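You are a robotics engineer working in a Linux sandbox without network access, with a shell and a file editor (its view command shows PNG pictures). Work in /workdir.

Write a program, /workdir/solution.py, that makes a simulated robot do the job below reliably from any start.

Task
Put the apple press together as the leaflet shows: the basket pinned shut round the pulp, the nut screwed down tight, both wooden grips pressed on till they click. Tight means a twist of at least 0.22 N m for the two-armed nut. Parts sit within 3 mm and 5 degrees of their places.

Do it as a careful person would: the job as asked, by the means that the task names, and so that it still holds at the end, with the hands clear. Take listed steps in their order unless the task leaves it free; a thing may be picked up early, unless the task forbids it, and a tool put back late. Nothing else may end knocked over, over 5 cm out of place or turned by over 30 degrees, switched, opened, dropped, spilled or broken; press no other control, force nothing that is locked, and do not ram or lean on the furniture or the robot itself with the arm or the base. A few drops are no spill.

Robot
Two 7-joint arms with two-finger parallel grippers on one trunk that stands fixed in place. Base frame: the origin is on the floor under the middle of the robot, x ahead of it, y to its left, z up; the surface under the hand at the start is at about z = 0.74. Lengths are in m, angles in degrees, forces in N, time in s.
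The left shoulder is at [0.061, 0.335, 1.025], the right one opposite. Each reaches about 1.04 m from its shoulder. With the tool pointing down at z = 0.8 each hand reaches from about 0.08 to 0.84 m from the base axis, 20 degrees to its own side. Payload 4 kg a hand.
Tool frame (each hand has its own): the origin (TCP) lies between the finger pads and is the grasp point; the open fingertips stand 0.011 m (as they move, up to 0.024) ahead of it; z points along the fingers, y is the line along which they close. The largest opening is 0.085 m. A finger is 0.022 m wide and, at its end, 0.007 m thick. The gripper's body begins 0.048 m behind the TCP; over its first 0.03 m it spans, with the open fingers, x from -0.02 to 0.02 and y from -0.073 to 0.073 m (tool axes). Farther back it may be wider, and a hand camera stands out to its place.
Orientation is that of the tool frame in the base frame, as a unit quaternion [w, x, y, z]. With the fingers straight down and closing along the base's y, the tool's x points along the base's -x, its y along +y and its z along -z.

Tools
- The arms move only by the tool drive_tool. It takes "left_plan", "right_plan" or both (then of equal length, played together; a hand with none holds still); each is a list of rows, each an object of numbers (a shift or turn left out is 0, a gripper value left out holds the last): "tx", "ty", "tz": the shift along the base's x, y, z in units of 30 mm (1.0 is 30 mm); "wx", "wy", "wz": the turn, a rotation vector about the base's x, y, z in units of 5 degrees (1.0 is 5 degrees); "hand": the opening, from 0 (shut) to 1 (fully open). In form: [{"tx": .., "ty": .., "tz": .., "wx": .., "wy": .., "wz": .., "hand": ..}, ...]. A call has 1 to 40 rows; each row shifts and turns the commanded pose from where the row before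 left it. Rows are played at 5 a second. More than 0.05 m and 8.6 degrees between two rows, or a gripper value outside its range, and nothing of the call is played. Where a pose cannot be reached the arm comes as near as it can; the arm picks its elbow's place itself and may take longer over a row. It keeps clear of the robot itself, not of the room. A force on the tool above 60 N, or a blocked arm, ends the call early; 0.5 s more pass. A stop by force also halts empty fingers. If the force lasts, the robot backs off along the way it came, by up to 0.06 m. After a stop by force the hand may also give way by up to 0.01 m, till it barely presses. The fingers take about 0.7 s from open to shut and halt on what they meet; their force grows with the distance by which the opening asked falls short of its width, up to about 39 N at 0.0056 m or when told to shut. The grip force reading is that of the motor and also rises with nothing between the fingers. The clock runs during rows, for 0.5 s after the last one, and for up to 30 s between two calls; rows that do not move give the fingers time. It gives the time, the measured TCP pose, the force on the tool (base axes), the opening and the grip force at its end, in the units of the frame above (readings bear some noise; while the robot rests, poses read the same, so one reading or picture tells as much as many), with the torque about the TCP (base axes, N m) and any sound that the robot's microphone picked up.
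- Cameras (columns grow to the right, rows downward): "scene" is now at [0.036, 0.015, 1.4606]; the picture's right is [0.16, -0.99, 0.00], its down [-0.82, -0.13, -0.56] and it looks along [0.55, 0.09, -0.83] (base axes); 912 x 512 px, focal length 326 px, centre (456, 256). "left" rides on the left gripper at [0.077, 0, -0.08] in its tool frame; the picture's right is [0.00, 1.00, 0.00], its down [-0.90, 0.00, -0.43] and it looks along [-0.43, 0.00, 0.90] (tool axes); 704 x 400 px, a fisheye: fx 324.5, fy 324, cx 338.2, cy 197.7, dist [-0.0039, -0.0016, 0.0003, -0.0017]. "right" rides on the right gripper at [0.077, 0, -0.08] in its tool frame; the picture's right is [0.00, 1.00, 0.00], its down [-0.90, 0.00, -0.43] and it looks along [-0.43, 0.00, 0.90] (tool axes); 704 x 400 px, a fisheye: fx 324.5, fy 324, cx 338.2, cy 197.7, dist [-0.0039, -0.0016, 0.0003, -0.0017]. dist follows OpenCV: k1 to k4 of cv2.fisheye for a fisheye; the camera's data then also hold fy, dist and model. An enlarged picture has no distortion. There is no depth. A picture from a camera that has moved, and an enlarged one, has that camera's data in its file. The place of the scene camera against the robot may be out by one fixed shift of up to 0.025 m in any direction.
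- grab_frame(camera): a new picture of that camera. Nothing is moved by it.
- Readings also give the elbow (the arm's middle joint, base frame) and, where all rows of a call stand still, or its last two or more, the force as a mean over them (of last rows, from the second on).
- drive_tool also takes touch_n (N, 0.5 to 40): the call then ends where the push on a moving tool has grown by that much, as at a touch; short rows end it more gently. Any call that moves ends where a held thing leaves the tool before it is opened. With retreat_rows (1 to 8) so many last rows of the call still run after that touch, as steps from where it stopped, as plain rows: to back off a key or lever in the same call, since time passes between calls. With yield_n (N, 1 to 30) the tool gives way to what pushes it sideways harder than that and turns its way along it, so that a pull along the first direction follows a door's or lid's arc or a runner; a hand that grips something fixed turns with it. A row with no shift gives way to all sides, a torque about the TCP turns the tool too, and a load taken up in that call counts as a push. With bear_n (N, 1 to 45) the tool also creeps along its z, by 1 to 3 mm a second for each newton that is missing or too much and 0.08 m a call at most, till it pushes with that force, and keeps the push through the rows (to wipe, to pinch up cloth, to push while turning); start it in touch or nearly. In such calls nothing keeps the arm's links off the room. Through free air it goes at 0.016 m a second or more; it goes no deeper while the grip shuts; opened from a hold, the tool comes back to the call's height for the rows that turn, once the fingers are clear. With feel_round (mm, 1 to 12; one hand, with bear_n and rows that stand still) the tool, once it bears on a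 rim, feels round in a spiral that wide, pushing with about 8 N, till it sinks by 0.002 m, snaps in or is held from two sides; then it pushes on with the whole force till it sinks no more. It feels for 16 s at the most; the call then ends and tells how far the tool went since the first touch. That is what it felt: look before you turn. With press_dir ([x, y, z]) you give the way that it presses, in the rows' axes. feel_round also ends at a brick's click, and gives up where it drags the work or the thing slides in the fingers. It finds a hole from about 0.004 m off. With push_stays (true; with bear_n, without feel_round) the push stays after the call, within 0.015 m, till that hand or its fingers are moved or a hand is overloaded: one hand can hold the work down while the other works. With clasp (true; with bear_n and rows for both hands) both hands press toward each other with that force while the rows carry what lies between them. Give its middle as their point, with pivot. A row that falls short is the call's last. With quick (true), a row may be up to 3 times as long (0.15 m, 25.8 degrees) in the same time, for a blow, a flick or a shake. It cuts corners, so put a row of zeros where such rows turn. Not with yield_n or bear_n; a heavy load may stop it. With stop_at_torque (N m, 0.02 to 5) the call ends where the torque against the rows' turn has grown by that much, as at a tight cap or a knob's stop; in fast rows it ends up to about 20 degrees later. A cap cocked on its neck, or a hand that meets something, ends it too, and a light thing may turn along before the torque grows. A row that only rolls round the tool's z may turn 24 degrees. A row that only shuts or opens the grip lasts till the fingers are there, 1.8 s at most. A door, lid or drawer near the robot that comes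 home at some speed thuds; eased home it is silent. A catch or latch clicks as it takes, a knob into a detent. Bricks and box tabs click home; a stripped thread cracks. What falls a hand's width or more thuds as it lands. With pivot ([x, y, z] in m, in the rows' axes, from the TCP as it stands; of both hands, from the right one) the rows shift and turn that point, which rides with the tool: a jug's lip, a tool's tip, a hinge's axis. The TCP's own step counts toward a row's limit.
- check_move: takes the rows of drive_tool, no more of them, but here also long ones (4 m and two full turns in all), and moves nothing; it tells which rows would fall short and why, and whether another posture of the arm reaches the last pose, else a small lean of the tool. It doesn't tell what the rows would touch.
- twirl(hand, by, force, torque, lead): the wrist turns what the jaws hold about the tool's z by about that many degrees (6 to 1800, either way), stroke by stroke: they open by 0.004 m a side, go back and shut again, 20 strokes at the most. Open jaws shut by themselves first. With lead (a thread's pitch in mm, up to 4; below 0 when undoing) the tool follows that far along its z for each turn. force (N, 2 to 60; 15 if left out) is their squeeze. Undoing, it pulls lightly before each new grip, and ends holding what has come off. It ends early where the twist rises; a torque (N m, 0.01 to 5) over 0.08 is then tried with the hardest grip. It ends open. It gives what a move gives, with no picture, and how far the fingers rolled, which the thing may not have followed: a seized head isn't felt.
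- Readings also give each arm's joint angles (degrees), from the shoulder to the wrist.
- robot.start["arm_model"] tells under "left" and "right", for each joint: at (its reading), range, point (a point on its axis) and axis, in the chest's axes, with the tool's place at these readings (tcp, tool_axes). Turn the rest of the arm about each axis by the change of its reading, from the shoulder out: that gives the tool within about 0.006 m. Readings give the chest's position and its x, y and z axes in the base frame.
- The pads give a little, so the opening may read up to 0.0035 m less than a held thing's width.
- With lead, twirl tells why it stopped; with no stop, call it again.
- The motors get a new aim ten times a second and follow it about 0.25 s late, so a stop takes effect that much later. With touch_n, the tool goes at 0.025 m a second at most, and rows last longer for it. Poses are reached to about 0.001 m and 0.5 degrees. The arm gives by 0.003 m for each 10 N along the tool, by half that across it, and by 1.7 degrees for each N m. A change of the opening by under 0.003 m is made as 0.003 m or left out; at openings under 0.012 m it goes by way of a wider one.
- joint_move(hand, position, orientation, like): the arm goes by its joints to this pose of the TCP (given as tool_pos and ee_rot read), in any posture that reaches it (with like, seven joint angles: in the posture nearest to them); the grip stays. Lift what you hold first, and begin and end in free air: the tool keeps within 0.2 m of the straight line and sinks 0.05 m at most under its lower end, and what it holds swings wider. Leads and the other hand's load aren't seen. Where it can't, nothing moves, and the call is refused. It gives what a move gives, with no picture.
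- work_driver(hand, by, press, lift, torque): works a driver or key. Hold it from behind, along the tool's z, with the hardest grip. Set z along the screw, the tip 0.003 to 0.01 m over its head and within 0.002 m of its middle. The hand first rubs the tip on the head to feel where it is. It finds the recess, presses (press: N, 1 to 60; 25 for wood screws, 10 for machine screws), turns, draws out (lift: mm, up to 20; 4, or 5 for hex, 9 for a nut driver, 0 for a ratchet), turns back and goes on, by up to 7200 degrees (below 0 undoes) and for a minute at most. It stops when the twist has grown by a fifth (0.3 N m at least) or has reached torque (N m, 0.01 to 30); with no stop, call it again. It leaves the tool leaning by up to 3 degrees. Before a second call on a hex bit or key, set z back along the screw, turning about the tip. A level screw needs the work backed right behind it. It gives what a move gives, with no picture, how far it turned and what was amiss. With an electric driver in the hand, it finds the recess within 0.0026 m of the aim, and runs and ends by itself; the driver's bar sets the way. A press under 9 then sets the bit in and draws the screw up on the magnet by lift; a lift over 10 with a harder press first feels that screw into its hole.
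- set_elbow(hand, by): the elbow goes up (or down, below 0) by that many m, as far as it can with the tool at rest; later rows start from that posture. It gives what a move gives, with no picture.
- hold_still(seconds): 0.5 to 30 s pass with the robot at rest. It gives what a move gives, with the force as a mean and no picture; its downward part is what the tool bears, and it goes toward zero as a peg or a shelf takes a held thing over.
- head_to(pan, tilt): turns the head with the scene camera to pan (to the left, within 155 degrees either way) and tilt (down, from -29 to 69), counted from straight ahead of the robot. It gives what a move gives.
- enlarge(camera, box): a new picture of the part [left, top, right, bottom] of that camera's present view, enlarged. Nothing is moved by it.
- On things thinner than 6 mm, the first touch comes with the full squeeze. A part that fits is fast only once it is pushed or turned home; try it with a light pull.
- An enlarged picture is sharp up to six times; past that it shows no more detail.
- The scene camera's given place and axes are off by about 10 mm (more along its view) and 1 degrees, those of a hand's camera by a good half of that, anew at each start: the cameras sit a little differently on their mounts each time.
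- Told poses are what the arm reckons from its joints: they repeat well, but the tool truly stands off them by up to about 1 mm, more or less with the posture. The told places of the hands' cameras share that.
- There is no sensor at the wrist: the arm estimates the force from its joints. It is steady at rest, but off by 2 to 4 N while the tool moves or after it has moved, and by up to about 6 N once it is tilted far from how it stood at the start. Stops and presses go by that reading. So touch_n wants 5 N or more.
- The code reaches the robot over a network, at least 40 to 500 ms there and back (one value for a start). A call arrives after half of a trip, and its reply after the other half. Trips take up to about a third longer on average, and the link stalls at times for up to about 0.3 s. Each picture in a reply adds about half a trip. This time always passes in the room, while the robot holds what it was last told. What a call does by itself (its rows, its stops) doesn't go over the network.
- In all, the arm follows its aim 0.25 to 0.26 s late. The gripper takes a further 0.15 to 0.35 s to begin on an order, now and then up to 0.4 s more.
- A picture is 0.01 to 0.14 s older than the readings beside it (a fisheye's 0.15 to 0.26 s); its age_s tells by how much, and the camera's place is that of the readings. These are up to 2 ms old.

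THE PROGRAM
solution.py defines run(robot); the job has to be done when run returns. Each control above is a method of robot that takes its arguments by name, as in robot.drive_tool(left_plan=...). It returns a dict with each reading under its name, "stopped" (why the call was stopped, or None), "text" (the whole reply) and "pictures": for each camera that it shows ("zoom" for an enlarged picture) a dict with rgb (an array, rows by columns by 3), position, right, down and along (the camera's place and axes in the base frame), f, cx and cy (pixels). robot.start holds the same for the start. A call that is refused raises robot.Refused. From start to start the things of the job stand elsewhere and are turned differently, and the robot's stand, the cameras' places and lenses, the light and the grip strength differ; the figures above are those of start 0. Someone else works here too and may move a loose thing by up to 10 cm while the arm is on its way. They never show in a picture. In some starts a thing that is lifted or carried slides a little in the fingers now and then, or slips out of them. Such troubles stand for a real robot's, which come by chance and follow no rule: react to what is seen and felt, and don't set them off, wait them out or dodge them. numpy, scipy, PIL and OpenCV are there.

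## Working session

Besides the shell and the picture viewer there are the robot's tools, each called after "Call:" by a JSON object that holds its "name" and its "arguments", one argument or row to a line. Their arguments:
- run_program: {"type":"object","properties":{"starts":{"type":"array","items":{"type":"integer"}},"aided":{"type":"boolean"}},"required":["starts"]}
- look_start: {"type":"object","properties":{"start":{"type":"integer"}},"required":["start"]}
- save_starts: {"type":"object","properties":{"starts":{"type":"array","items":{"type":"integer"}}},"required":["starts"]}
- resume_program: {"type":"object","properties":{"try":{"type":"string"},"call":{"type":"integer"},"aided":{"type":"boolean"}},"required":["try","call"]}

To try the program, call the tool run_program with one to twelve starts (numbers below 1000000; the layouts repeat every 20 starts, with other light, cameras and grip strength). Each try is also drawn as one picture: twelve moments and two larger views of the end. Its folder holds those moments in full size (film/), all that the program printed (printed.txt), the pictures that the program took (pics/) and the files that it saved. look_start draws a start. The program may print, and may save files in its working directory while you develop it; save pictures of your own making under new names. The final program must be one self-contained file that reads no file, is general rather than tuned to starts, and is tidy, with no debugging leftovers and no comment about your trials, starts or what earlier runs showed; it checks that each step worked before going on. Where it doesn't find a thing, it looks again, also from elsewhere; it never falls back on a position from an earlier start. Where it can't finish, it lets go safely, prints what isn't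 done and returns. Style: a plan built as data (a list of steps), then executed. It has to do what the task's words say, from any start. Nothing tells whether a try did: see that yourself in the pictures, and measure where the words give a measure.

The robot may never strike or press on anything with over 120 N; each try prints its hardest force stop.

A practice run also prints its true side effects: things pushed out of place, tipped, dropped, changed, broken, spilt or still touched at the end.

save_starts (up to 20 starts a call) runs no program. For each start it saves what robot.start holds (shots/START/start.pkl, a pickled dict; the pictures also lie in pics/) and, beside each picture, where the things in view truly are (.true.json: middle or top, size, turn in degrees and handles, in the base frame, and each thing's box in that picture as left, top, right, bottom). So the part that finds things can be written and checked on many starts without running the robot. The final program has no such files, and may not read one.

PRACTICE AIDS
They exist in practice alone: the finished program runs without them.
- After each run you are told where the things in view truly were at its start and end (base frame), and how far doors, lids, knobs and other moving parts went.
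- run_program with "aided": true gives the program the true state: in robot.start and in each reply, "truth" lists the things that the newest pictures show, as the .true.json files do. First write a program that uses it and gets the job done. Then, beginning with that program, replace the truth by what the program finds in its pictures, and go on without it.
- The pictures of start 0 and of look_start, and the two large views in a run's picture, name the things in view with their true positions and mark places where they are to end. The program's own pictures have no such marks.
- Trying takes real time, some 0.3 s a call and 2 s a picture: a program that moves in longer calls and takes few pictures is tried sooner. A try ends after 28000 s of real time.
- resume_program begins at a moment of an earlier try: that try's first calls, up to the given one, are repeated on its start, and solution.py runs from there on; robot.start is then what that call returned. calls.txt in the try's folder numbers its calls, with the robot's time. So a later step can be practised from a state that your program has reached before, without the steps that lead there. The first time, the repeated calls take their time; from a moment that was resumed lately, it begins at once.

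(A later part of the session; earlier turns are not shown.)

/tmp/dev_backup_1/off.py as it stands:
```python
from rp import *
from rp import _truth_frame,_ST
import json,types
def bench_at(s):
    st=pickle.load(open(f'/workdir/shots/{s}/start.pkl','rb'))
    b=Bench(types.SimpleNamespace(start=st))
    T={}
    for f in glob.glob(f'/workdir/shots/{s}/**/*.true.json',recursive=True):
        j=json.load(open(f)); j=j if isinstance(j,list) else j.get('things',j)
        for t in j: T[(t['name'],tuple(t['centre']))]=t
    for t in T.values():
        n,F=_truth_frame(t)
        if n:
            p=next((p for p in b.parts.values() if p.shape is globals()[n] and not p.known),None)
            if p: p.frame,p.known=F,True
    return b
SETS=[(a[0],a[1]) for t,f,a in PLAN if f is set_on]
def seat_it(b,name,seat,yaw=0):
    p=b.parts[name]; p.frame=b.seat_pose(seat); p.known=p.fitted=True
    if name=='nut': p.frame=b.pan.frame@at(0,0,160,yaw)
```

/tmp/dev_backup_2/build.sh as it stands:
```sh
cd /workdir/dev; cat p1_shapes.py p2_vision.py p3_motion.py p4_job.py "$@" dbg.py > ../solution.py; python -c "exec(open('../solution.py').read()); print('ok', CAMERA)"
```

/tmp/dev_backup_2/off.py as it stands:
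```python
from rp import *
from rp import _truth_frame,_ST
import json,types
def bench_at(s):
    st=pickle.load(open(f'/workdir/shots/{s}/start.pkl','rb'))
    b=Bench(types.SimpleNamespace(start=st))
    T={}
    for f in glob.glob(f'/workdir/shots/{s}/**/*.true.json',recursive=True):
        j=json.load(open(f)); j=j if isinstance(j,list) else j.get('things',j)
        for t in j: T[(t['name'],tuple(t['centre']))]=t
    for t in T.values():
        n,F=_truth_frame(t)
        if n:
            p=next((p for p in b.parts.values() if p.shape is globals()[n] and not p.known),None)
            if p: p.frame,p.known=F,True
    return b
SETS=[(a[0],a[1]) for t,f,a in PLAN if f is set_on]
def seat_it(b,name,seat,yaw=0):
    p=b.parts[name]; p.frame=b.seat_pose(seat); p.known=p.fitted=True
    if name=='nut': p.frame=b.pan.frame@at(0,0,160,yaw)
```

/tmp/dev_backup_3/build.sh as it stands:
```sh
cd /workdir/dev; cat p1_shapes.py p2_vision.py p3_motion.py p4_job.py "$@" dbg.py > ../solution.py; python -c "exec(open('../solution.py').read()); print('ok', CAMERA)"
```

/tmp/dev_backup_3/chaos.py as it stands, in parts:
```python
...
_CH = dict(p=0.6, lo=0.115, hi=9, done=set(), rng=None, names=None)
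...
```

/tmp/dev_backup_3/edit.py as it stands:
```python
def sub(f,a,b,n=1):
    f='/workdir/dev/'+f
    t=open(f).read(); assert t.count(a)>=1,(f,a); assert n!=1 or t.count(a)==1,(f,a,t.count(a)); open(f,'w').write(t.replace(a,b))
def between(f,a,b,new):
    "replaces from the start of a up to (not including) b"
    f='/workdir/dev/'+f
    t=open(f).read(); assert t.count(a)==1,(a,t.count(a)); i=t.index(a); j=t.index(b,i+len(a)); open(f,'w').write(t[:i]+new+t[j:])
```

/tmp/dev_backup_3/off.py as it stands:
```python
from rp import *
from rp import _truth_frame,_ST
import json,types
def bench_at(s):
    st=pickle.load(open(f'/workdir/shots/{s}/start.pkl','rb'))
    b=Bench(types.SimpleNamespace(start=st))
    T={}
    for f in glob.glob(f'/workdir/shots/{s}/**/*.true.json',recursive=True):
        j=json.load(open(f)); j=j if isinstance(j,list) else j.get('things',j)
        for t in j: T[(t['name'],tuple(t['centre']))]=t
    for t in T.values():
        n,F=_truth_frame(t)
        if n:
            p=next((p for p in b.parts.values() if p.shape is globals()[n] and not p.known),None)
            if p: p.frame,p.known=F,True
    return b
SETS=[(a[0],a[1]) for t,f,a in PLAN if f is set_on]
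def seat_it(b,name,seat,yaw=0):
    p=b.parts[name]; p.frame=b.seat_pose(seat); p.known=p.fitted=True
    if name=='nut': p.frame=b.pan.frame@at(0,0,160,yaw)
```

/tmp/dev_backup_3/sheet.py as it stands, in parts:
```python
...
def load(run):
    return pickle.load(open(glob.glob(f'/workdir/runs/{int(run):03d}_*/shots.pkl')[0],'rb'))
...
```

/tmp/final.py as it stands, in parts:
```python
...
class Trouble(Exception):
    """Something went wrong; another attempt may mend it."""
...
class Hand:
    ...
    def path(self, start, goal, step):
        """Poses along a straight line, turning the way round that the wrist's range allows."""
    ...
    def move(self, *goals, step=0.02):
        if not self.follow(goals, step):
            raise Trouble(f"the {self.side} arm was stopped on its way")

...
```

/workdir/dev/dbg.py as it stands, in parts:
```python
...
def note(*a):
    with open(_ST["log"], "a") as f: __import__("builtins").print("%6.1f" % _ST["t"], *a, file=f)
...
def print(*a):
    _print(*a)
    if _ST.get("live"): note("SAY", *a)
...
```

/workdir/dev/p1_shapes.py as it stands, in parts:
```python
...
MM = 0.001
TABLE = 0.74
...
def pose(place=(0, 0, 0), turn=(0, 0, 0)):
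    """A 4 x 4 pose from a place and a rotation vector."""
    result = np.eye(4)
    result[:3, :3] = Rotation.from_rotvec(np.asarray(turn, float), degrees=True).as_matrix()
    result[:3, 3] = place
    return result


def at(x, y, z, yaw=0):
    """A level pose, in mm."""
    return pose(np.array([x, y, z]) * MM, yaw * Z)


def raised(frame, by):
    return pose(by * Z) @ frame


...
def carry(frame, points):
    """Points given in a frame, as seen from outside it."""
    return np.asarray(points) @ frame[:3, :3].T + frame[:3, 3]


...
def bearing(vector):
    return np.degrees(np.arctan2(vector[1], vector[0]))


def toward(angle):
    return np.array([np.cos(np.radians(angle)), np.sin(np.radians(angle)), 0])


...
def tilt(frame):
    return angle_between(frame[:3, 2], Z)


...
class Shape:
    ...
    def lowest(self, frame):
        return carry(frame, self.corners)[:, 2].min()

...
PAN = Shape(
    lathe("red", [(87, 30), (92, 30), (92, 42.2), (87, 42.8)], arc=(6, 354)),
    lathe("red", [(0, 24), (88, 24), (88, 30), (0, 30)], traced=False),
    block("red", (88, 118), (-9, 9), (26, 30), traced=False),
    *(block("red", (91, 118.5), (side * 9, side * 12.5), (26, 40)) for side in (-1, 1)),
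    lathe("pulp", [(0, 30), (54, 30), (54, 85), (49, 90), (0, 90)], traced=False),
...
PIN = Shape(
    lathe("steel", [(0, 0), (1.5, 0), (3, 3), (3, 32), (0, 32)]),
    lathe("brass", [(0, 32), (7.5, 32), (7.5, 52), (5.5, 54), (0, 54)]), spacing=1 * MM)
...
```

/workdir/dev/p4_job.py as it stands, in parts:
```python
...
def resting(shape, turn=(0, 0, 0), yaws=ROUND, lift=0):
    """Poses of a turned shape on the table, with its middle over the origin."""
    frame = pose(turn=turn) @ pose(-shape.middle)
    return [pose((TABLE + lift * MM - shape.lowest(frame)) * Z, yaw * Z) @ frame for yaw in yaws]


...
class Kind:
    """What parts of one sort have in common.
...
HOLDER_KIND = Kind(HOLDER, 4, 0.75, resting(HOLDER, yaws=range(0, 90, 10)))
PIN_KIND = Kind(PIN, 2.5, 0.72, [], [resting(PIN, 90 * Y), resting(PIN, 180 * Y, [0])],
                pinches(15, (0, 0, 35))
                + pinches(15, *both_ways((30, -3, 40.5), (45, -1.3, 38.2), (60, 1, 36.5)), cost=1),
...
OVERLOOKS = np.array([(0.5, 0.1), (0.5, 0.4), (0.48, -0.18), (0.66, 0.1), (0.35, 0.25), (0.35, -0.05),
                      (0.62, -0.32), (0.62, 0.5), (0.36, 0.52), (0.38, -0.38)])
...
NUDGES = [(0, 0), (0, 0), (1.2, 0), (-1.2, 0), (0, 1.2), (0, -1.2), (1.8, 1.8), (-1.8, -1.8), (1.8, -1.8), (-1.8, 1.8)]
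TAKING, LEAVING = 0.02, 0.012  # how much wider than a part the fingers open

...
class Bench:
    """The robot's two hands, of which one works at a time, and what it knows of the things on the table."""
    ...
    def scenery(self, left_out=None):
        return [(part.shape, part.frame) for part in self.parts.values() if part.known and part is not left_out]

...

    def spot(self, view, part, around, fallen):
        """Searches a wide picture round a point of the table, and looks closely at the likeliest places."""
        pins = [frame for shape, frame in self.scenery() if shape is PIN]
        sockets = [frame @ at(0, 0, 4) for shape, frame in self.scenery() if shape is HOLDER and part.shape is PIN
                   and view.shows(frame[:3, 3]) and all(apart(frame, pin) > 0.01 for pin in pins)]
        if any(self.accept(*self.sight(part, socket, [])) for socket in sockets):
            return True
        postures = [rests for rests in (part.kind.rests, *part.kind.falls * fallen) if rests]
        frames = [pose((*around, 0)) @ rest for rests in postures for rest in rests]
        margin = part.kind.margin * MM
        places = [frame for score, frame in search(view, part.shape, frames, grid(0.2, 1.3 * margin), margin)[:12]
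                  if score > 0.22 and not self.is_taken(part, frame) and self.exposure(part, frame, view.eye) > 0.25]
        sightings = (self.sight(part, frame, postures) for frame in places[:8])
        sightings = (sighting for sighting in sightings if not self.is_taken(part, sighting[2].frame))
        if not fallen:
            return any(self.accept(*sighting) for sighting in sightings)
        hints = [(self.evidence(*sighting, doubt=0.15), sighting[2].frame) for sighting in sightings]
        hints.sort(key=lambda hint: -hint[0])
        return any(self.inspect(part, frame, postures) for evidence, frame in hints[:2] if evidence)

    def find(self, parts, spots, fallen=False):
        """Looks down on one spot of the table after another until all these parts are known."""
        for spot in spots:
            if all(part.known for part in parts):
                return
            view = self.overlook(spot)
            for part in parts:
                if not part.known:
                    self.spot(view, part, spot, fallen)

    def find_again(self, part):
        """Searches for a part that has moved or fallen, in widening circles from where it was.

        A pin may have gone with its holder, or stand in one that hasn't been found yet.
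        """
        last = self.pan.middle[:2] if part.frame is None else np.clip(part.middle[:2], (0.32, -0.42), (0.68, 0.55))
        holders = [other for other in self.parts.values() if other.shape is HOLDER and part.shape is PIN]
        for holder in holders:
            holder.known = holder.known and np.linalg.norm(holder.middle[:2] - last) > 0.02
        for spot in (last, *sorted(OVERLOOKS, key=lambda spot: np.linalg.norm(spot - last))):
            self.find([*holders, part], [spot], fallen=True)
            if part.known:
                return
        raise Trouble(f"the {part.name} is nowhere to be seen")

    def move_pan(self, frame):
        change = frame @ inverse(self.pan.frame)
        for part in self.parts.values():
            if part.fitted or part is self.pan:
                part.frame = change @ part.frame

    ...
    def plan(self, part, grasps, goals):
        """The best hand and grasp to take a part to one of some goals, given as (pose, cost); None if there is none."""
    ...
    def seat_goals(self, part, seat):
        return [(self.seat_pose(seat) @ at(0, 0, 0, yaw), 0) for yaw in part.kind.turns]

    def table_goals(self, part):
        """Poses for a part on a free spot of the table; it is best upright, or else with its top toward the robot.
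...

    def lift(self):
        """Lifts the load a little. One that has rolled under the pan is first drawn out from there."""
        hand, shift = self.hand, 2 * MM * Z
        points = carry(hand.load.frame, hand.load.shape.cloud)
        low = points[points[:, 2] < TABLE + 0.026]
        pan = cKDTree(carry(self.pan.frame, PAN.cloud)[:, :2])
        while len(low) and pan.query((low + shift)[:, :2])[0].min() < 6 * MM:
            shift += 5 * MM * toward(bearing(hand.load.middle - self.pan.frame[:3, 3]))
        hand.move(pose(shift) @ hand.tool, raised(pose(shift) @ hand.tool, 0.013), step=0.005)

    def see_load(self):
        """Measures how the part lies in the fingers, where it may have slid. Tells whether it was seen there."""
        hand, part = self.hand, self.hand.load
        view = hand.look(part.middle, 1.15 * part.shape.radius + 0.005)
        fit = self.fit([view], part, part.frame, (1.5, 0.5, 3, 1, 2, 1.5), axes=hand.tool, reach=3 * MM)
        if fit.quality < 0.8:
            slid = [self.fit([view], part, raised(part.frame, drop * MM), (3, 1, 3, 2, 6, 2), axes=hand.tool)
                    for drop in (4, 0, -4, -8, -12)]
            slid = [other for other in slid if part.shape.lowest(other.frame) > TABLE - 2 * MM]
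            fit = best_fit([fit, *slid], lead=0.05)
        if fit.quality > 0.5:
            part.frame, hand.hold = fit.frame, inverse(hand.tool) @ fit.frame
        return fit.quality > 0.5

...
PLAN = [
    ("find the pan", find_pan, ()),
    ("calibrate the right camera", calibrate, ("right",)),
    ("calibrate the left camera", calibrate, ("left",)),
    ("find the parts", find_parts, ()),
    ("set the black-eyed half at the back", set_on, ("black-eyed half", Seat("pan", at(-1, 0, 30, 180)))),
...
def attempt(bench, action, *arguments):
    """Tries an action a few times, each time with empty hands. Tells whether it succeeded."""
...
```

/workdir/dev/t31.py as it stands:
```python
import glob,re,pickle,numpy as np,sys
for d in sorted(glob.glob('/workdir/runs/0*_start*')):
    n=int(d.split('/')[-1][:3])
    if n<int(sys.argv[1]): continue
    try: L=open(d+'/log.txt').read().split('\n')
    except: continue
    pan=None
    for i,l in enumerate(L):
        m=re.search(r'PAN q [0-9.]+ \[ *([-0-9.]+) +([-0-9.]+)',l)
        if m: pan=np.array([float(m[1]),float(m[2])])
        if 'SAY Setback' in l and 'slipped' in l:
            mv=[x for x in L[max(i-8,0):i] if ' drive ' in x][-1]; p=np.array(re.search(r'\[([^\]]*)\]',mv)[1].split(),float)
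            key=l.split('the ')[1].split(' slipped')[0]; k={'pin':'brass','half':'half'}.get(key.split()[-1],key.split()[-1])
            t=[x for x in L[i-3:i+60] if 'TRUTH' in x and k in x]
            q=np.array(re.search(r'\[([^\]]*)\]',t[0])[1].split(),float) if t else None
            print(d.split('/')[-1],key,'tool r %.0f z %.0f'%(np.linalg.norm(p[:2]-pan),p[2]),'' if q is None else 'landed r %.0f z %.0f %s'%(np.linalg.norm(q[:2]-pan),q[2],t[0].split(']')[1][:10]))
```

```bash
cd /workdir; python dev/t31.py 5; echo; for s in 1 2 3 4 5 6 7 8 9 11 12; do echo "== $s"; grep -A14 CHAOS runs/020_start$s/log.txt | grep -E "CHAOS|TRUTH" | cut -c1-120; cat runs/020_start$s/printed.txt | sort | uniq -c | cut -c1-110 | grep -v dropped; done
```

```text
016_start12 second spacer tool r 133 z 876 landed r 143 z 747  tilt 0 ya
017_start14 disc tool r 173 z 948 landed r 179 z 756  tilt 0 ya
017_start17 first pin tool r 188 z 867 landed r 216 z 748  tilt 86 y
017_start17 first grip tool r 252 z 799 landed r 328 z 751  tilt 86 y
017_start18 washer tool r 228 z 785 landed r 279 z 744  tilt 0 ya
017_start4 second pin tool r 101 z 927 landed r 119 z 751  tilt 96 y
017_start7 second pin tool r 191 z 898 landed r 205 z 749  tilt 82 y
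017_start7 washer tool r 352 z 779 landed r 1 z 896  tilt 0 ya
018_start20 black-eyed half tool r 190 z 924 landed r 213 z 783  tilt 0 ya
018_start20 red-eyed half tool r 191 z 926 landed r 232 z 783  tilt 0 ya
018_start20 first pin tool r 283 z 854 landed r 80 z 838  tilt 0 ya
018_start20 second pin tool r 177 z 908 landed r 245 z 747  tilt 90 y
018_start20 washer tool r 180 z 874 landed r 212 z 744  tilt 0 ya
018_start20 first grip tool r 71 z 1002 landed r 150 z 761  tilt 0 ya
018_start21 black-eyed half tool r 131 z 981 landed r 192 z 783  tilt 0 ya
018_start21 red-eyed half tool r 153 z 964 landed r 206 z 776  tilt 90 y
018_start22 first pin tool r 181 z 926 landed r 204 z 747  tilt 90 y
018_start22 second pin tool r 80 z 926 landed r 106 z 747  tilt 90 y
018_start23 black-eyed half tool r 132 z 938 landed r 185 z 776  tilt 90 y
018_start24 second pin tool r 320 z 853 landed r 81 z 838  tilt 0 ya
018_start24 disc tool r 150 z 983 landed r 180 z 756  tilt 0 ya
018_start25 black-eyed half tool r 152 z 974 landed r 213 z 775  tilt 90 y
018_start26 second pin tool r 362 z 860 landed r 78 z 838  tilt 0 ya
018_start26 disc tool r 178 z 922 landed r 193 z 756  tilt 0 ya
018_start26 first spacer tool r 171 z 960 landed r 181 z 756  tilt 22 y
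018_start28 black-eyed half tool r 177 z 921 landed r 204 z 783  tilt 0 ya
018_start28 first pin tool r 196 z 894 landed r 227 z 767  tilt 180 
018_start29 black-eyed half tool r 216 z 886 landed r 277 z 783  tilt 0 ya
018_start29 red-eyed half tool r 187 z 894 landed r 243 z 783  tilt 0 ya
018_start29 first pin tool r 120 z 926 landed r 178 z 747  tilt 90 y
018_start29 second pin tool r 135 z 927 landed r 160 z 747  tilt 90 y
018_start30 black-eyed half tool r 182 z 923 landed r 27 z 813  tilt 0 ya
018_start30 second pin tool r 151 z 927 landed r 197 z 747  tilt 90 y
018_start30 disc tool r 197 z 816 landed r 292 z 756  tilt 0 ya
018_start30 washer tool r 193 z 817 landed r 289 z 744  tilt 0 ya
018_start30 first grip tool r 188 z 890 landed r 194 z 751  tilt 86 y
018_start30 second grip tool r 189 z 943 landed r 163 z 751  tilt 86 y
018_start31 black-eyed half tool r 137 z 944 landed r 254 z 775  tilt 90 y
018_start33 black-eyed half tool r 181 z 939 landed r 210 z 783  tilt 0 ya
018_start33 first pin tool r 312 z 853 landed r 80 z 838  tilt 0 ya
018_start33 first spacer tool r 166 z 961 landed r 194 z 747  tilt 0 ya
018_start33 second spacer tool r 161 z 964 landed r 160 z 747  tilt 0 ya
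018_start33 washer tool r 115 z 966 landed r 188 z 744  tilt 0 ya
018_start33 first grip tool r 56 z 1002 landed r 172 z 761  tilt 142 
024_start21 black-eyed half tool r 189 z 924 landed r 217 z 783  tilt 0 ya
024_start21 first pin tool r 90 z 933 landed r 145 z 747  tilt 90 y
024_start21 disc tool r 97 z 981 landed r 153 z 756  tilt 0 ya
024_start21 first spacer tool r 143 z 906 landed r 2 z 870  tilt 0 ya
024_start21 washer tool r 184 z 885 landed r 201 z 744  tilt 0 ya
024_start21 nut tool r 175 z 948 landed r 208 z 755  tilt 90 y
024_start21 first grip tool r 188 z 928 landed r 174 z 751  tilt 86 y
024_start21 second grip tool r 196 z 797 landed r 274 z 751  tilt 86 y
024_start23 black-eyed half tool r 131 z 938 landed r 190 z 776  tilt 90 y
024_start23 disc tool r 158 z 982 landed r 178 z 756  tilt 0 ya
024_start23 first spacer tool r 105 z 962 landed r 166 z 747  tilt 0 ya
024_start23 second spacer tool r 181 z 885 landed r 216 z 747  tilt 0 ya
024_start23 washer tool r 52 z 964 landed r 256 z 744  tilt 180 
024_start23 second grip tool r 61 z 1005 landed r 133 z 761  tilt 180 
024_start24 red-eyed half tool r 181 z 930 landed r 232 z 783  tilt 0 ya
024_start24 first pin tool r 94 z 929 landed r 154 z 747  tilt 90 y
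024_start24 first spacer tool r 183 z 844 landed r 233 z 747  tilt 0 ya
024_start24 second spacer tool r 184 z 962 landed r 163 z 747  tilt 0 ya
024_start25 black-eyed half tool r 152 z 974 landed r 202 z 775  tilt 90 y
024_start25 red-eyed half tool r 190 z 945 landed r 217 z 783  tilt 0 ya
024_start25 second pin tool r 190 z 859 landed r 269 z 747  tilt 90 y
024_start25 disc tool r 121 z 982 landed r 185 z 756  tilt 0 ya
024_start25 second spacer tool r 174 z 927 landed r 188 z 747  tilt 0 ya
024_start25 washer tool r 178 z 930 landed r 182 z 744  tilt 0 ya
024_start25 nut tool r 178 z 908 landed r 191 z 760  tilt 0 ya
024_start25 first grip tool r 183 z 892 landed r 185 z 751  tilt 86 y
024_start26 red-eyed half tool r 176 z 967 landed r 200 z 783  tilt 0 ya
024_start26 second pin tool r 193 z 853 landed r 295 z 747  tilt 90 y
024_start26 disc tool r 83 z 982 landed r 143 z 756  tilt 0 ya
024_start26 second spacer tool r 73 z 963 landed r 143 z 747  tilt 0 ya
024_start26 washer tool r 228 z 827 landed r 325 z 744  tilt 0 ya
024_start26 first grip tool r 104 z 998 landed r 256 z 751  tilt 87 y
024_start26 second grip tool r 176 z 1000 landed r 179 z 751  tilt 87 y
024_start28 first pin tool r 195 z 894 landed r 272 z 747  tilt 90 y
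024_start28 second pin tool r 116 z 926 landed r 148 z 747  tilt 90 y
024_start28 first spacer tool r 178 z 961 landed r 179 z 756  tilt 21 y
024_start28 first grip tool r 267 z 799 landed r 356 z 761  tilt 0 ya
024_start29 black-eyed half tool r 217 z 888 landed r 279 z 783  tilt 0 ya
024_start29 first pin tool r 251 z 860 landed r 331 z 747  tilt 90 y
024_start29 second pin tool r 304 z 860 landed r 410 z 747  tilt 90 y
024_start29 disc tool r 89 z 980 landed r 190 z 756  tilt 0 ya
024_start29 first spacer tool r 175 z 962 landed r 182 z 747  tilt 0 ya
024_start29 washer tool r 196 z 793 landed r 291 z 744  tilt 0 ya
024_start29 nut tool r 74 z 968 landed r 231 z 755  tilt 90 y
024_start29 first grip tool r 177 z 945 landed r 183 z 761  tilt 0 ya
024_start29 second grip tool r 236 z 800 landed r 318 z 761  tilt 0 ya
024_start31 black-eyed half tool r 197 z 908 landed r 230 z 783  tilt 0 ya
024_start31 red-eyed half tool r 191 z 929 
024_start31 first pin tool r 202 z 871 landed r 297 z 747  tilt 90 y
024_start31 second pin tool r 322 z 853 landed r 80 z 838  tilt 0 ya
024_start31 first spacer tool r 107 z 962 landed r 186 z 762  tilt 0 ya
024_start31 nut tool r 109 z 967 landed r 173 z 760  tilt 0 ya
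024_start31 first grip tool r 193 z 926 landed r 204 z 751  tilt 86 y
024_start31 second grip tool r 189 z 927 landed r 196 z 761  tilt 0 ya
024_start32 black-eyed half tool r 207 z 888 landed r 267 z 783  tilt 0 ya
024_start32 red-eyed half tool r 119 z 967 landed r 371 z 61  tilt 160 
024_start34 red-eyed half tool r 161 z 964 landed r 168 z 783  tilt 0 ya
024_start34 disc tool r 95 z 981 landed r 176 z 756  tilt 0 ya
024_start34 first spacer tool r 100 z 963 landed r 189 z 758  tilt 27 y
024_start34 washer tool r 55 z 966 landed r 123 z 744  tilt 180 
024_start34 nut tool r 163 z 968 landed r 203 z 760  tilt 0 ya
024_start34 first grip tool r 85 z 1001 landed r 158 z 751  tilt 85 y
024_start34 second grip tool r 286 z 800 landed r 383 z 751  tilt 86 y
024_start35 second pin tool r 314 z 853 landed r 393 z 747  tilt 90 y
024_start35 disc tool r 66 z 982 landed r 144 z 756  tilt 0 ya
024_start35 washer tool r 187 z 858 landed r 227 z 744  tilt 0 ya
024_start35 first grip tool r 178 z 889 landed r 193 z 761  tilt 0 ya
024_start35 second grip tool r 65 z 999 landed r 146 z 751  tilt 86 y
024_start36 black-eyed half tool r 186 z 941 landed r 212 z 783  tilt 0 ya
024_start36 black-eyed half tool r 186 z 898 landed r 225 z 780  tilt 84 y
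024_start36 black-eyed half tool r 256 z 834 landed r 254 z 775  tilt 90 y
024_start36 first pin tool r 202 z 859 landed r 287 z 747  tilt 90 y
024_start36 second pin tool r 180 z 893 landed r 228 z 747  tilt 90 y
024_start36 disc tool r 140 z 981 landed r 192 z 756  tilt 0 ya
024_start36 second spacer tool r 69 z 963 landed r 132 z 747  tilt 0 ya
024_start36 second grip tool r 277 z 806 landed r 375 z 761  tilt 0 ya
024_start36 second grip tool r 177 z 909 landed r 136 z 751  tilt 86 y
025_start43 black-eyed half tool r 197 z 903 landed r 212 z 775  tilt 90 y
025_start45 disc tool r 183 z 882 landed r 179 z 756  tilt 0 ya
025_start45 second grip tool r 194 z 819 landed r 219 z 751  tilt 86 y
025_start49 first spacer tool r 167 z 961 landed r 162 z 747  tilt 0 ya
025_start49 washer tool r 181 z 864 landed r 193 z 746  tilt 173 
025_start49 second grip tool r 169 z 997 landed r 186 z 758  tilt 79 y
026_start54 second spacer tool r 253 z 778 landed r 1 z 885  tilt 0 ya
026_start54 nut tool r 205 z 788 landed r 247 z 760  tilt 0 ya
026_start54 first grip tool r 167 z 1001 landed r 137 z 753  tilt 82 y
026_start55 second spacer tool r 178 z 778 landed r 172 z 747  tilt 0 ya
026_start55 second grip tool r 185 z 933 landed r 238 z 751  tilt 86 y
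027_start60 washer tool r 262 z 786 landed r 314 z 744  tilt 0 ya
027_start60 nut tool r 250 z 789 landed r 298 z 760  tilt 0 ya
027_start61 first spacer tool r 143 z 870 landed r 159 z 747  tilt 0 ya
027_start66 first pin tool r 215 z 860 landed r 250 z 749  tilt 89 y
027_start67 second pin tool r 121 z 927 landed r 143 z 764  tilt 138 
027_start67 washer tool r 306 z 785 landed r 266 z 744  tilt 0 ya
032_start72 first pin tool r 102 z 929 landed r 120 z 772  tilt 106 
032_start77 first pin tool r 112 z 926 landed r 108 z 773  tilt 102 
032_start77 washer tool r 198 z 802 landed r 236 z 744  tilt 0 ya
032_start81 first grip tool r 250 z 799 landed r 294 z 751  tilt 87 y
032_start98 second grip tool r 192 z 896 landed r 249 z 751  tilt 87 y

== 1
 217.4 CHAOS first pin row 20 [450. 122. 964.] r 35
 223.6       TRUTH brass-headed pin [452. 121. 837.] tilt 90 yaw -171.0 foot 0.828
 259.7 CHAOS second pin row 20 [447. 188. 894.] r 100
 266.9       TRUTH brass-headed pin [402. 153. 783.] tilt 103 yaw 101.0 foot 0.767
 308.6 CHAOS disc row 18 [476.  50. 958.] r 48
 314.8       TRUTH pressing disc [524. -41. 756.] tilt 180 yaw 155.0 foot 0.74
 314.8       TRUTH dark spacer block [445. -57. 747.] tilt 0 yaw -93.0 foot 0.74
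== 2
 275.3 CHAOS first pin row 22 [502.  93. 901.] r 71
 282.2       TRUTH brass-headed pin [565. 126. 747.] tilt 90 yaw -128.0 foot 0.74
 325.9 CHAOS second pin row 21 [398. 173. 894.] r 79
 333.0       TRUTH brass-headed pin [464. 348. 747.] tilt 90 yaw 30.0 foot 0.738
 382.1 CHAOS disc row 16 [471.  28. 958.] r 83
 387.8       TRUTH pressing disc [490. -93. 756.] tilt 180 yaw 161.0 foot 0.74
 387.8       TRUTH dark spacer block [438. -84. 747.] tilt 0 yaw -99.0 foot 0.74
      1 Setback: the fingers missed the black-eyed half.
== 3
 255.1 CHAOS first pin row 19 [485. 176. 898.] r 101
 261.3       TRUTH brass-headed pin [498. 156. 797.] tilt 180 yaw -163.0 foot 0.77
 302.4 CHAOS second pin row 14 [571. 174. 894.] r 80
 308.4       TRUTH brass-headed pin [580. 193. 747.] tilt 90 yaw 6.0 foot 0.737
 356.8 CHAOS disc row 15 [573.  20. 958.] r 80
 362.1       TRUTH pressing disc [668. -55. 756.] tilt 180 yaw -93.0 foot 0.74
== 4
 190.0 CHAOS first pin row 21 [466. 121. 901.] r 70
 196.3       TRUTH brass-headed pin [468. 133. 777.] tilt 90 yaw 162.0 foot 0.77
 233.4 CHAOS second pin row 22 [555. 167. 894.] r 79
 240.6       TRUTH brass-headed pin [557. 168. 838.] tilt 0 yaw -109.0 foot 0.811
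 292.8 CHAOS disc row 20 [543.  33. 958.] r 60
 298.9       TRUTH pressing disc [ 617. -187.  756.] tilt 180 yaw -121.0 foot 0.74
      1 Setback: the disc isn't where it was.
== 5
 335.9 CHAOS first spacer row 14 [484.  18. 946.] r 77
 340.9       TRUTH dark spacer block [452. -34. 747.] tilt 180 yaw 8.0 foot 0.74
 390.4 CHAOS second spacer row 20 [491.  31. 947.] r 62
 396.6       TRUTH dark spacer block [459. -25. 762.] tilt 0 yaw -72.0 foot 0.755
 446.2 CHAOS washer row 21 [493. -14. 945.] r 104
 452.6       TRUTH thick steel washer [ 596. -164.  758.] tilt 90 yaw 97.0 foot 0.732
 452.6       TRUTH dark spacer block [466. -21. 762.] tilt 0 yaw -69.0 foot 0.755
 500.0 CHAOS nut row 21 [495.  70. 960.] r 30
 506.4       TRUTH two-armed nut [491.  65. 867.] tilt 0 yaw -56.0 foot 0.847
== 6
 329.3 CHAOS first spacer row 20 [454.  35. 953.] r 29
 335.4       TRUTH dark spacer block [455.  20. 860.] tilt 13 yaw -106.0 foot 0.846
 464.9 CHAOS second spacer row 10 [445. -41. 947.] r 105
 468.9       TRUTH dark spacer block [444. -52. 747.] tilt 0 yaw -94.0 foot 0.74
 513.4 CHAOS washer row 20 [453.  13. 945.] r 50
 519.4       TRUTH thick steel washer [ 278. -350.  758.] tilt 90 yaw -160.0 foot 0.739
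 521.2       TRUTH thick steel washer [ 181. -331.    6.] tilt 173 yaw 162.0 foot -0.001
 523.8       TRUTH thick steel washer [ 182. -334.    4.] tilt 180 yaw 162.0 foot 0.0
 554.8 CHAOS nut row 20 [446.  34. 960.] r 32
 560.9       TRUTH dark spacer block [458. -42. 747.] tilt 0 yaw -83.0 foot 0.74
 560.9       TRUTH dark spacer block [474.  23. 859.] tilt 19 yaw -104.0 foot 0.841
 560.9       TRUTH two-armed nut [429. -88. 760.] tilt 0 yaw 93.0 foot 0.74
      3 Setback: the fingers missed the second spacer.
== 7
 344.9 CHAOS first spacer row 18 [525.  56. 953.] r 45
 351.2       TRUTH dark spacer block [ 610. -157.  747.] tilt 180 yaw 109.0 foot 0.74
 396.1 CHAOS second spacer row 13 [496.  29. 948.] r 75
 400.8       TRUTH dark spacer block [462.  10. 747.] tilt 0 yaw -28.0 foot 0.74
 441.3 CHAOS washer row 21 [492.  17. 945.] r 88
 447.7       TRUTH thick steel washer [441. -90. 744.] tilt 0 yaw -109.0 foot 0.74
 497.6 CHAOS nut row 18 [467.  42. 960.] r 78
 503.3       TRUTH dark spacer block [528.  12. 747.] tilt 0 yaw 94.0 foot 0.74
 503.3       TRUTH two-armed nut [183. -33. 100.] tilt 61 yaw 56.0 foot 0.037
 505.1       TRUTH two-armed nut [270. -33.  15.] tilt 90 yaw 105.0 foot -0.002
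      1 Setback: the fingers missed the first spacer.
== 8
 317.6 CHAOS first spacer row 22 [478.  88. 953.] r 33
 324.1       TRUTH dark spacer block [474.  78. 860.] tilt 21 yaw -74.0 foot 0.841
 372.2 CHAOS second spacer row 16 [464.  68. 947.] r 56
 377.4       TRUTH dark spacer block [407.  -9. 747.] tilt 0 yaw 29.0 foot 0.74
 377.4       TRUTH dark spacer block [474.  79. 860.] tilt 17 yaw -75.0 foot 0.843
 424.9 CHAOS washer row 21 [464.  21. 945.] r 101
 431.2       TRUTH thick steel washer [463.   4. 744.] tilt 0 yaw -91.0 foot 0.74
 479.5 CHAOS nut row 21 [444.  68. 960.] r 66
 485.8       TRUTH dark spacer block [410. -20. 747.] tilt 0 yaw 20.0 foot 0.74
 485.8       TRUTH two-armed nut [380.  63. 760.] tilt 0 yaw -57.0 foot 0.74
== 9
 495.1 CHAOS first grip row 25 [465.  50. 993.] r 54
 502.5       TRUTH wooden grip [399. -57. 751.] tilt 86 yaw -42.0 foot 0.735
 550.6 CHAOS second grip row 27 [543.  31. 995.] r 80
 558.1       TRUTH wooden grip [578.  -5. 751.] tilt 87 yaw -130.0 foot 0.733
      1 Setback: the fingers missed the disc.
== 11
 516.8 CHAOS first grip row 26 [523.  89. 992.] r 79
 524.2       TRUTH wooden grip [548.  58. 751.] tilt 86 yaw -154.0 foot 0.735
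 575.7 CHAOS second grip row 30 [421.  75. 994.] r 52
 584.8       TRUTH wooden grip [462.  10. 751.] tilt 86 yaw 104.0 foot 0.735
      1 Setback: the fingers missed the black-eyed half.
== 12
 169.9 CHAOS black-eyed half row 13 [536. 149. 897.] r 88
 174.9       TRUTH basket half with black eyes [591. 189. 775.] tilt 90 yaw -97.0 foot 0.723
 174.9       TRUTH leaflet [747. -14. 873.] tilt 0 yaw -88.0 foot 0.74
 226.0 CHAOS red-eyed half row 15 [406. 167. 974.] r 88
 231.4       TRUTH basket half with red eyes [-303.  516.   56.] tilt 13 yaw -61.0 foot 0.004
 233.3       TRUTH basket half with red eyes [-244.  539.   35.] tilt 90 yaw -70.0 foot -0.017
```

```bash
cd /workdir/dev; rm -rf /tmp/dev_backup_4; mkdir /tmp/dev_backup_4; cp p*.py /tmp/dev_backup_4/; cat edit.py; cat > /tmp/t_taken.py <<'EOF'
import sys; sys.path.insert(0,'/workdir/dev')
from off import *
b=bench_at(1)
for name,seat in SETS[:2]: seat_it(b,name,seat)
pin=b.parts['first pin']
def share(part,frame,d=5):
    points = carry(frame, part.shape.cloud)
    low, high = points[:, 2].min() + 4 * MM, points[:, 2].max() - MM
    out=[]
    for shape, place in b.scenery(part):
        other = carry(place, shape.cloud)
        tree = cKDTree(other[(low < other[:, 2]) & (other[:, 2] < high), :2])
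        out.append(np.mean(tree.query(points[:, :2])[0] < d * MM))
    return max(out)
P=b.pan.frame
def gutter(r,z,turn,yaw,az=30):
    # head middle at r,z
    return P@at(0,0,0,az)@at(r,0,z,yaw)@pose(turn=turn*Y)@at(0,0,-43)
for label,F in dict(radial=gutter(78,41,-115,0),oblique=gutter(77,39,-103,50),tangent=gutter(78,37.5,-90,100),onhead=gutter(77,41,180,0),onhead2=gutter(79.5,41,180,0),pulp=gutter(30,97.5,-90,90),pulpwall=gutter(45,97.5,-90,-110)).items():
    pin.frame=F; pin.known=True
    c=b.plan(pin,pin.kind.grasps,b.seat_goals(pin,SETS[2][1])); c2=b.plan(pin,[*pin.kind.grasps,*pin.kind.aids],b.table_goals(pin))
    print(label,'share %.2f %.2f'%(share(pin,F),share(pin,F,4)),bool(c),c2 and (c2[0].side,c2[1].width,round(180-tilt(F@c2[1].tool))))
EOF
python /tmp/t_taken.py
```

```text
def sub(f,a,b,n=1):
    f='/workdir/dev/'+f
    t=open(f).read(); assert t.count(a)>=1,(f,a); assert n!=1 or t.count(a)==1,(f,a,t.count(a)); open(f,'w').write(t.replace(a,b))
def between(f,a,b,new):
    "replaces from the start of a up to (not including) b"
    f='/workdir/dev/'+f
    t=open(f).read(); assert t.count(a)==1,(a,t.count(a)); i=t.index(a); j=t.index(b,i+len(a)); open(f,'w').write(t[:i]+new+t[j:])
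radial share 0.32 0.26 False ('left', 0.006, 15)
oblique share 0.29 0.22 False ('left', 0.006, 27)
tangent share 0.19 0.12 False None
onhead share 0.11 0.06 False ('left', 0.006, 50)
onhead2 share 0.20 0.14 False ('left', 0.015, 45)
pulp share 0.02 0.00 False None
pulpwall share 0.05 0.03 False None
```

```bash
cd /workdir/dev; python - <<'EOF'
from edit import *
f='p4_job.py'
sub(f,'''    def spot(self, view, part, around, fallen):
''','''    def spot(self, view, part, around, fallen, floor):
''')
sub(f,'''        postures = [rests for rests in (part.kind.rests, *part.kind.falls * fallen) if rests]
''','''        postures = [[raised(rest, floor) for rest in rests]
                    for rests in (part.kind.rests, *part.kind.falls * fallen) if rests]
''')
sub(f,'''    def find(self, parts, spots, fallen=False):
        """Looks down on one spot of the table after another until all these parts are known."""
''','''    def find(self, parts, spots, fallen=False, floor=0):
        """Looks down on one spot after another until all these parts are known, lying so high over the table."""
''')
sub(f,"self.spot(view, part, spot, fallen)","self.spot(view, part, spot, fallen, floor)")
between(f,'''        """Searches for a part that has moved or fallen, in widening''','''        last = self.pan''','''        """Searches for a part that has moved or fallen: in widening circles from where it was, then in the gutter.

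        A pin may have gone with its holder, or stand in one that hasn't been found yet.
        """
''')
between(f,'''        for spot in (last, *sorted(OVERLOOKS''','''
    def move_pan''','''        round_press = [self.pan.frame[:2, 3] + 0.14 * toward(side)[:2] for side in range(45, 360, 90)]
        for spots, floor in (([last, *OVERLOOKS], 0), (round_press, GUTTER)):
            for spot in sorted(spots, key=lambda spot: np.linalg.norm(spot - last)):
                self.find([part] if floor else [*holders, part], [spot], True, floor)
                if part.known:
                    return
        raise Trouble(f"the {part.name} is nowhere to be seen")
''')
sub(f,'''TAKING, LEAVING =''','''GUTTER, RIM = 0.03, 0.045  # the pan's floor round the basket, and the top of its wall, over the table
TAKING, LEAVING =''')
sub(f,'''PIN_KIND = Kind(PIN, 2.5, 0.72, [], [resting(PIN, 90 * Y), resting(PIN, 180 * Y, [0])],''',
'''PIN_KIND = Kind(PIN, 2.5, 0.72, [],
                [*(resting(PIN, side * 90 * Y, range(0, 180, 15)) for side in (1, -1)), resting(PIN, 180 * Y, [0])],''')
between(f,'''    def lift(self):''','''    def see_load''','''    def lift(self):
        """Lifts the load a little. One that lies under the pan or in its gutter is first drawn out from there."""
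        hand = self.hand
        points = carry(hand.load.frame, hand.load.shape.cloud)
        in_gutter = points[:, 2].min() > TABLE + GUTTER - 4 * MM
        low = points[points[:, 2] < TABLE + (RIM if in_gutter else GUTTER - 4 * MM)]
        pan, shift = cKDTree(carry(self.pan.frame, PAN.cloud)[:, :2]), np.zeros(3)
        while len(low) and pan.query((low + shift)[:, :2])[0].min() < 6 * MM:
            shift += 5 * MM * toward(bearing(hand.load.middle - self.pan.frame[:3, 3]))
        start = raised(hand.tool, RIM - GUTTER if in_gutter else 2 * MM)
        hand.move(start, pose(shift) @ start, raised(pose(shift) @ start, 0.013), step=0.005)

''')
EOF
cat > chaos2.py <<'EOF'

_CH.update(p=1, lo=0.078, hi=0.102, names=("first pin", "second pin"), count={})
_lower1 = Bench.lower
def _lower2(s, seat):
    name = s.hand.load.name
    if name in _CH["names"] and _CH["count"].get(name, 0) < 2 and not _CH.get("perched:" + name):
        _CH["count"][name] = _CH["count"].get(name, 0) + 1; _CH["done"].discard(name)
    return _lower1(s, seat)
Bench.lower = _lower2
_lift1 = Bench.lift
def _lift2(s):
    p = s.hand.load
    if p.shape.lowest(p.frame) > TABLE + .02: _CH["perched:" + p.name] = True; note("PERCHED PICK", p.name)
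    return _lift1(s)
Bench.lift = _lift2
def run(robot):
    bench = Bench(robot)
    for title, f, a in PLAN[:8]:
        for bench.setbacks in [0]:
            ok = attempt(bench, f, *a)
        print("OK" if ok else "FAILED", title) if "pin" in title else None
_fa = Bench.find_again
def _fa2(s, part):
    if _CH.get("nowhere:" + part.name, 0) >= 2: raise Trouble("given up")
    try: return _fa(s, part)
    except Trouble as t:
        if "nowhere" in str(t): _CH["nowhere:" + part.name] = _CH.get("nowhere:" + part.name, 0) + 1
        raise
Bench.find_again = _fa2
EOF
sh build.sh chaos.py chaos2.py; diff /tmp/dev_backup_4/p4_job.py p4_job.py | head -90
```

```text
ok [[ 0.   -0.9  -0.43  0.08]
 [ 1.    0.    0.    0.  ]
 [ 0.   -0.43  0.9  -0.08]
 [ 0.    0.    0.    1.  ]]
80c80,81
< PIN_KIND = Kind(PIN, 2.5, 0.72, [], [resting(PIN, 90 * Y), resting(PIN, 180 * Y, [0])],
---
> PIN_KIND = Kind(PIN, 2.5, 0.72, [],
>                 [*(resting(PIN, side * 90 * Y, range(0, 180, 15)) for side in (1, -1)), resting(PIN, 180 * Y, [0])],
143a145
> GUTTER, RIM = 0.03, 0.045  # the pan's floor round the basket, and the top of its wall, over the table
312c314
<     def spot(self, view, part, around, fallen):
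---
>     def spot(self, view, part, around, fallen, floor):
319c321,322
<         postures = [rests for rests in (part.kind.rests, *part.kind.falls * fallen) if rests]
---
>         postures = [[raised(rest, floor) for rest in rests]
>                     for rests in (part.kind.rests, *part.kind.falls * fallen) if rests]
332,333c335,336
<     def find(self, parts, spots, fallen=False):
<         """Looks down on one spot of the table after another until all these parts are known."""
---
>     def find(self, parts, spots, fallen=False, floor=0):
>         """Looks down on one spot after another until all these parts are known, lying so high over the table."""
340c343
<                     self.spot(view, part, spot, fallen)
---
>                     self.spot(view, part, spot, fallen, floor)
343c346
<         """Searches for a part that has moved or fallen, in widening circles from where it was.
---
>         """Searches for a part that has moved or fallen: in widening circles from where it was, then in the gutter.
351,354c354,359
<         for spot in (last, *sorted(OVERLOOKS, key=lambda spot: np.linalg.norm(spot - last))):
<             self.find([*holders, part], [spot], fallen=True)
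<             if part.known:
<                 return
---
>         round_press = [self.pan.frame[:2, 3] + 0.14 * toward(side)[:2] for side in range(45, 360, 90)]
>         for spots, floor in (([last, *OVERLOOKS], 0), (round_press, GUTTER)):
>             for spot in sorted(spots, key=lambda spot: np.linalg.norm(spot - last)):
>                 self.find([part] if floor else [*holders, part], [spot], True, floor)
>                 if part.known:
>                     return
501,502c506,507
<         """Lifts the load a little. One that has rolled under the pan is first drawn out from there."""
<         hand, shift = self.hand, 2 * MM * Z
---
>         """Lifts the load a little. One that lies under the pan or in its gutter is first drawn out from there."""
>         hand = self.hand
504,505c509,511
<         low = points[points[:, 2] < TABLE + 0.026]
<         pan = cKDTree(carry(self.pan.frame, PAN.cloud)[:, :2])
---
>         in_gutter = points[:, 2].min() > TABLE + GUTTER - 4 * MM
>         low = points[points[:, 2] < TABLE + (RIM if in_gutter else GUTTER - 4 * MM)]
>         pan, shift = cKDTree(carry(self.pan.frame, PAN.cloud)[:, :2]), np.zeros(3)
508c514,515
<         hand.move(pose(shift) @ hand.tool, raised(pose(shift) @ hand.tool, 0.013), step=0.005)
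---
>         start = raised(hand.tool, RIM - GUTTER if in_gutter else 2 * MM)
>         hand.move(start, pose(shift) @ start, raised(pose(shift) @ start, 0.013), step=0.005)
```

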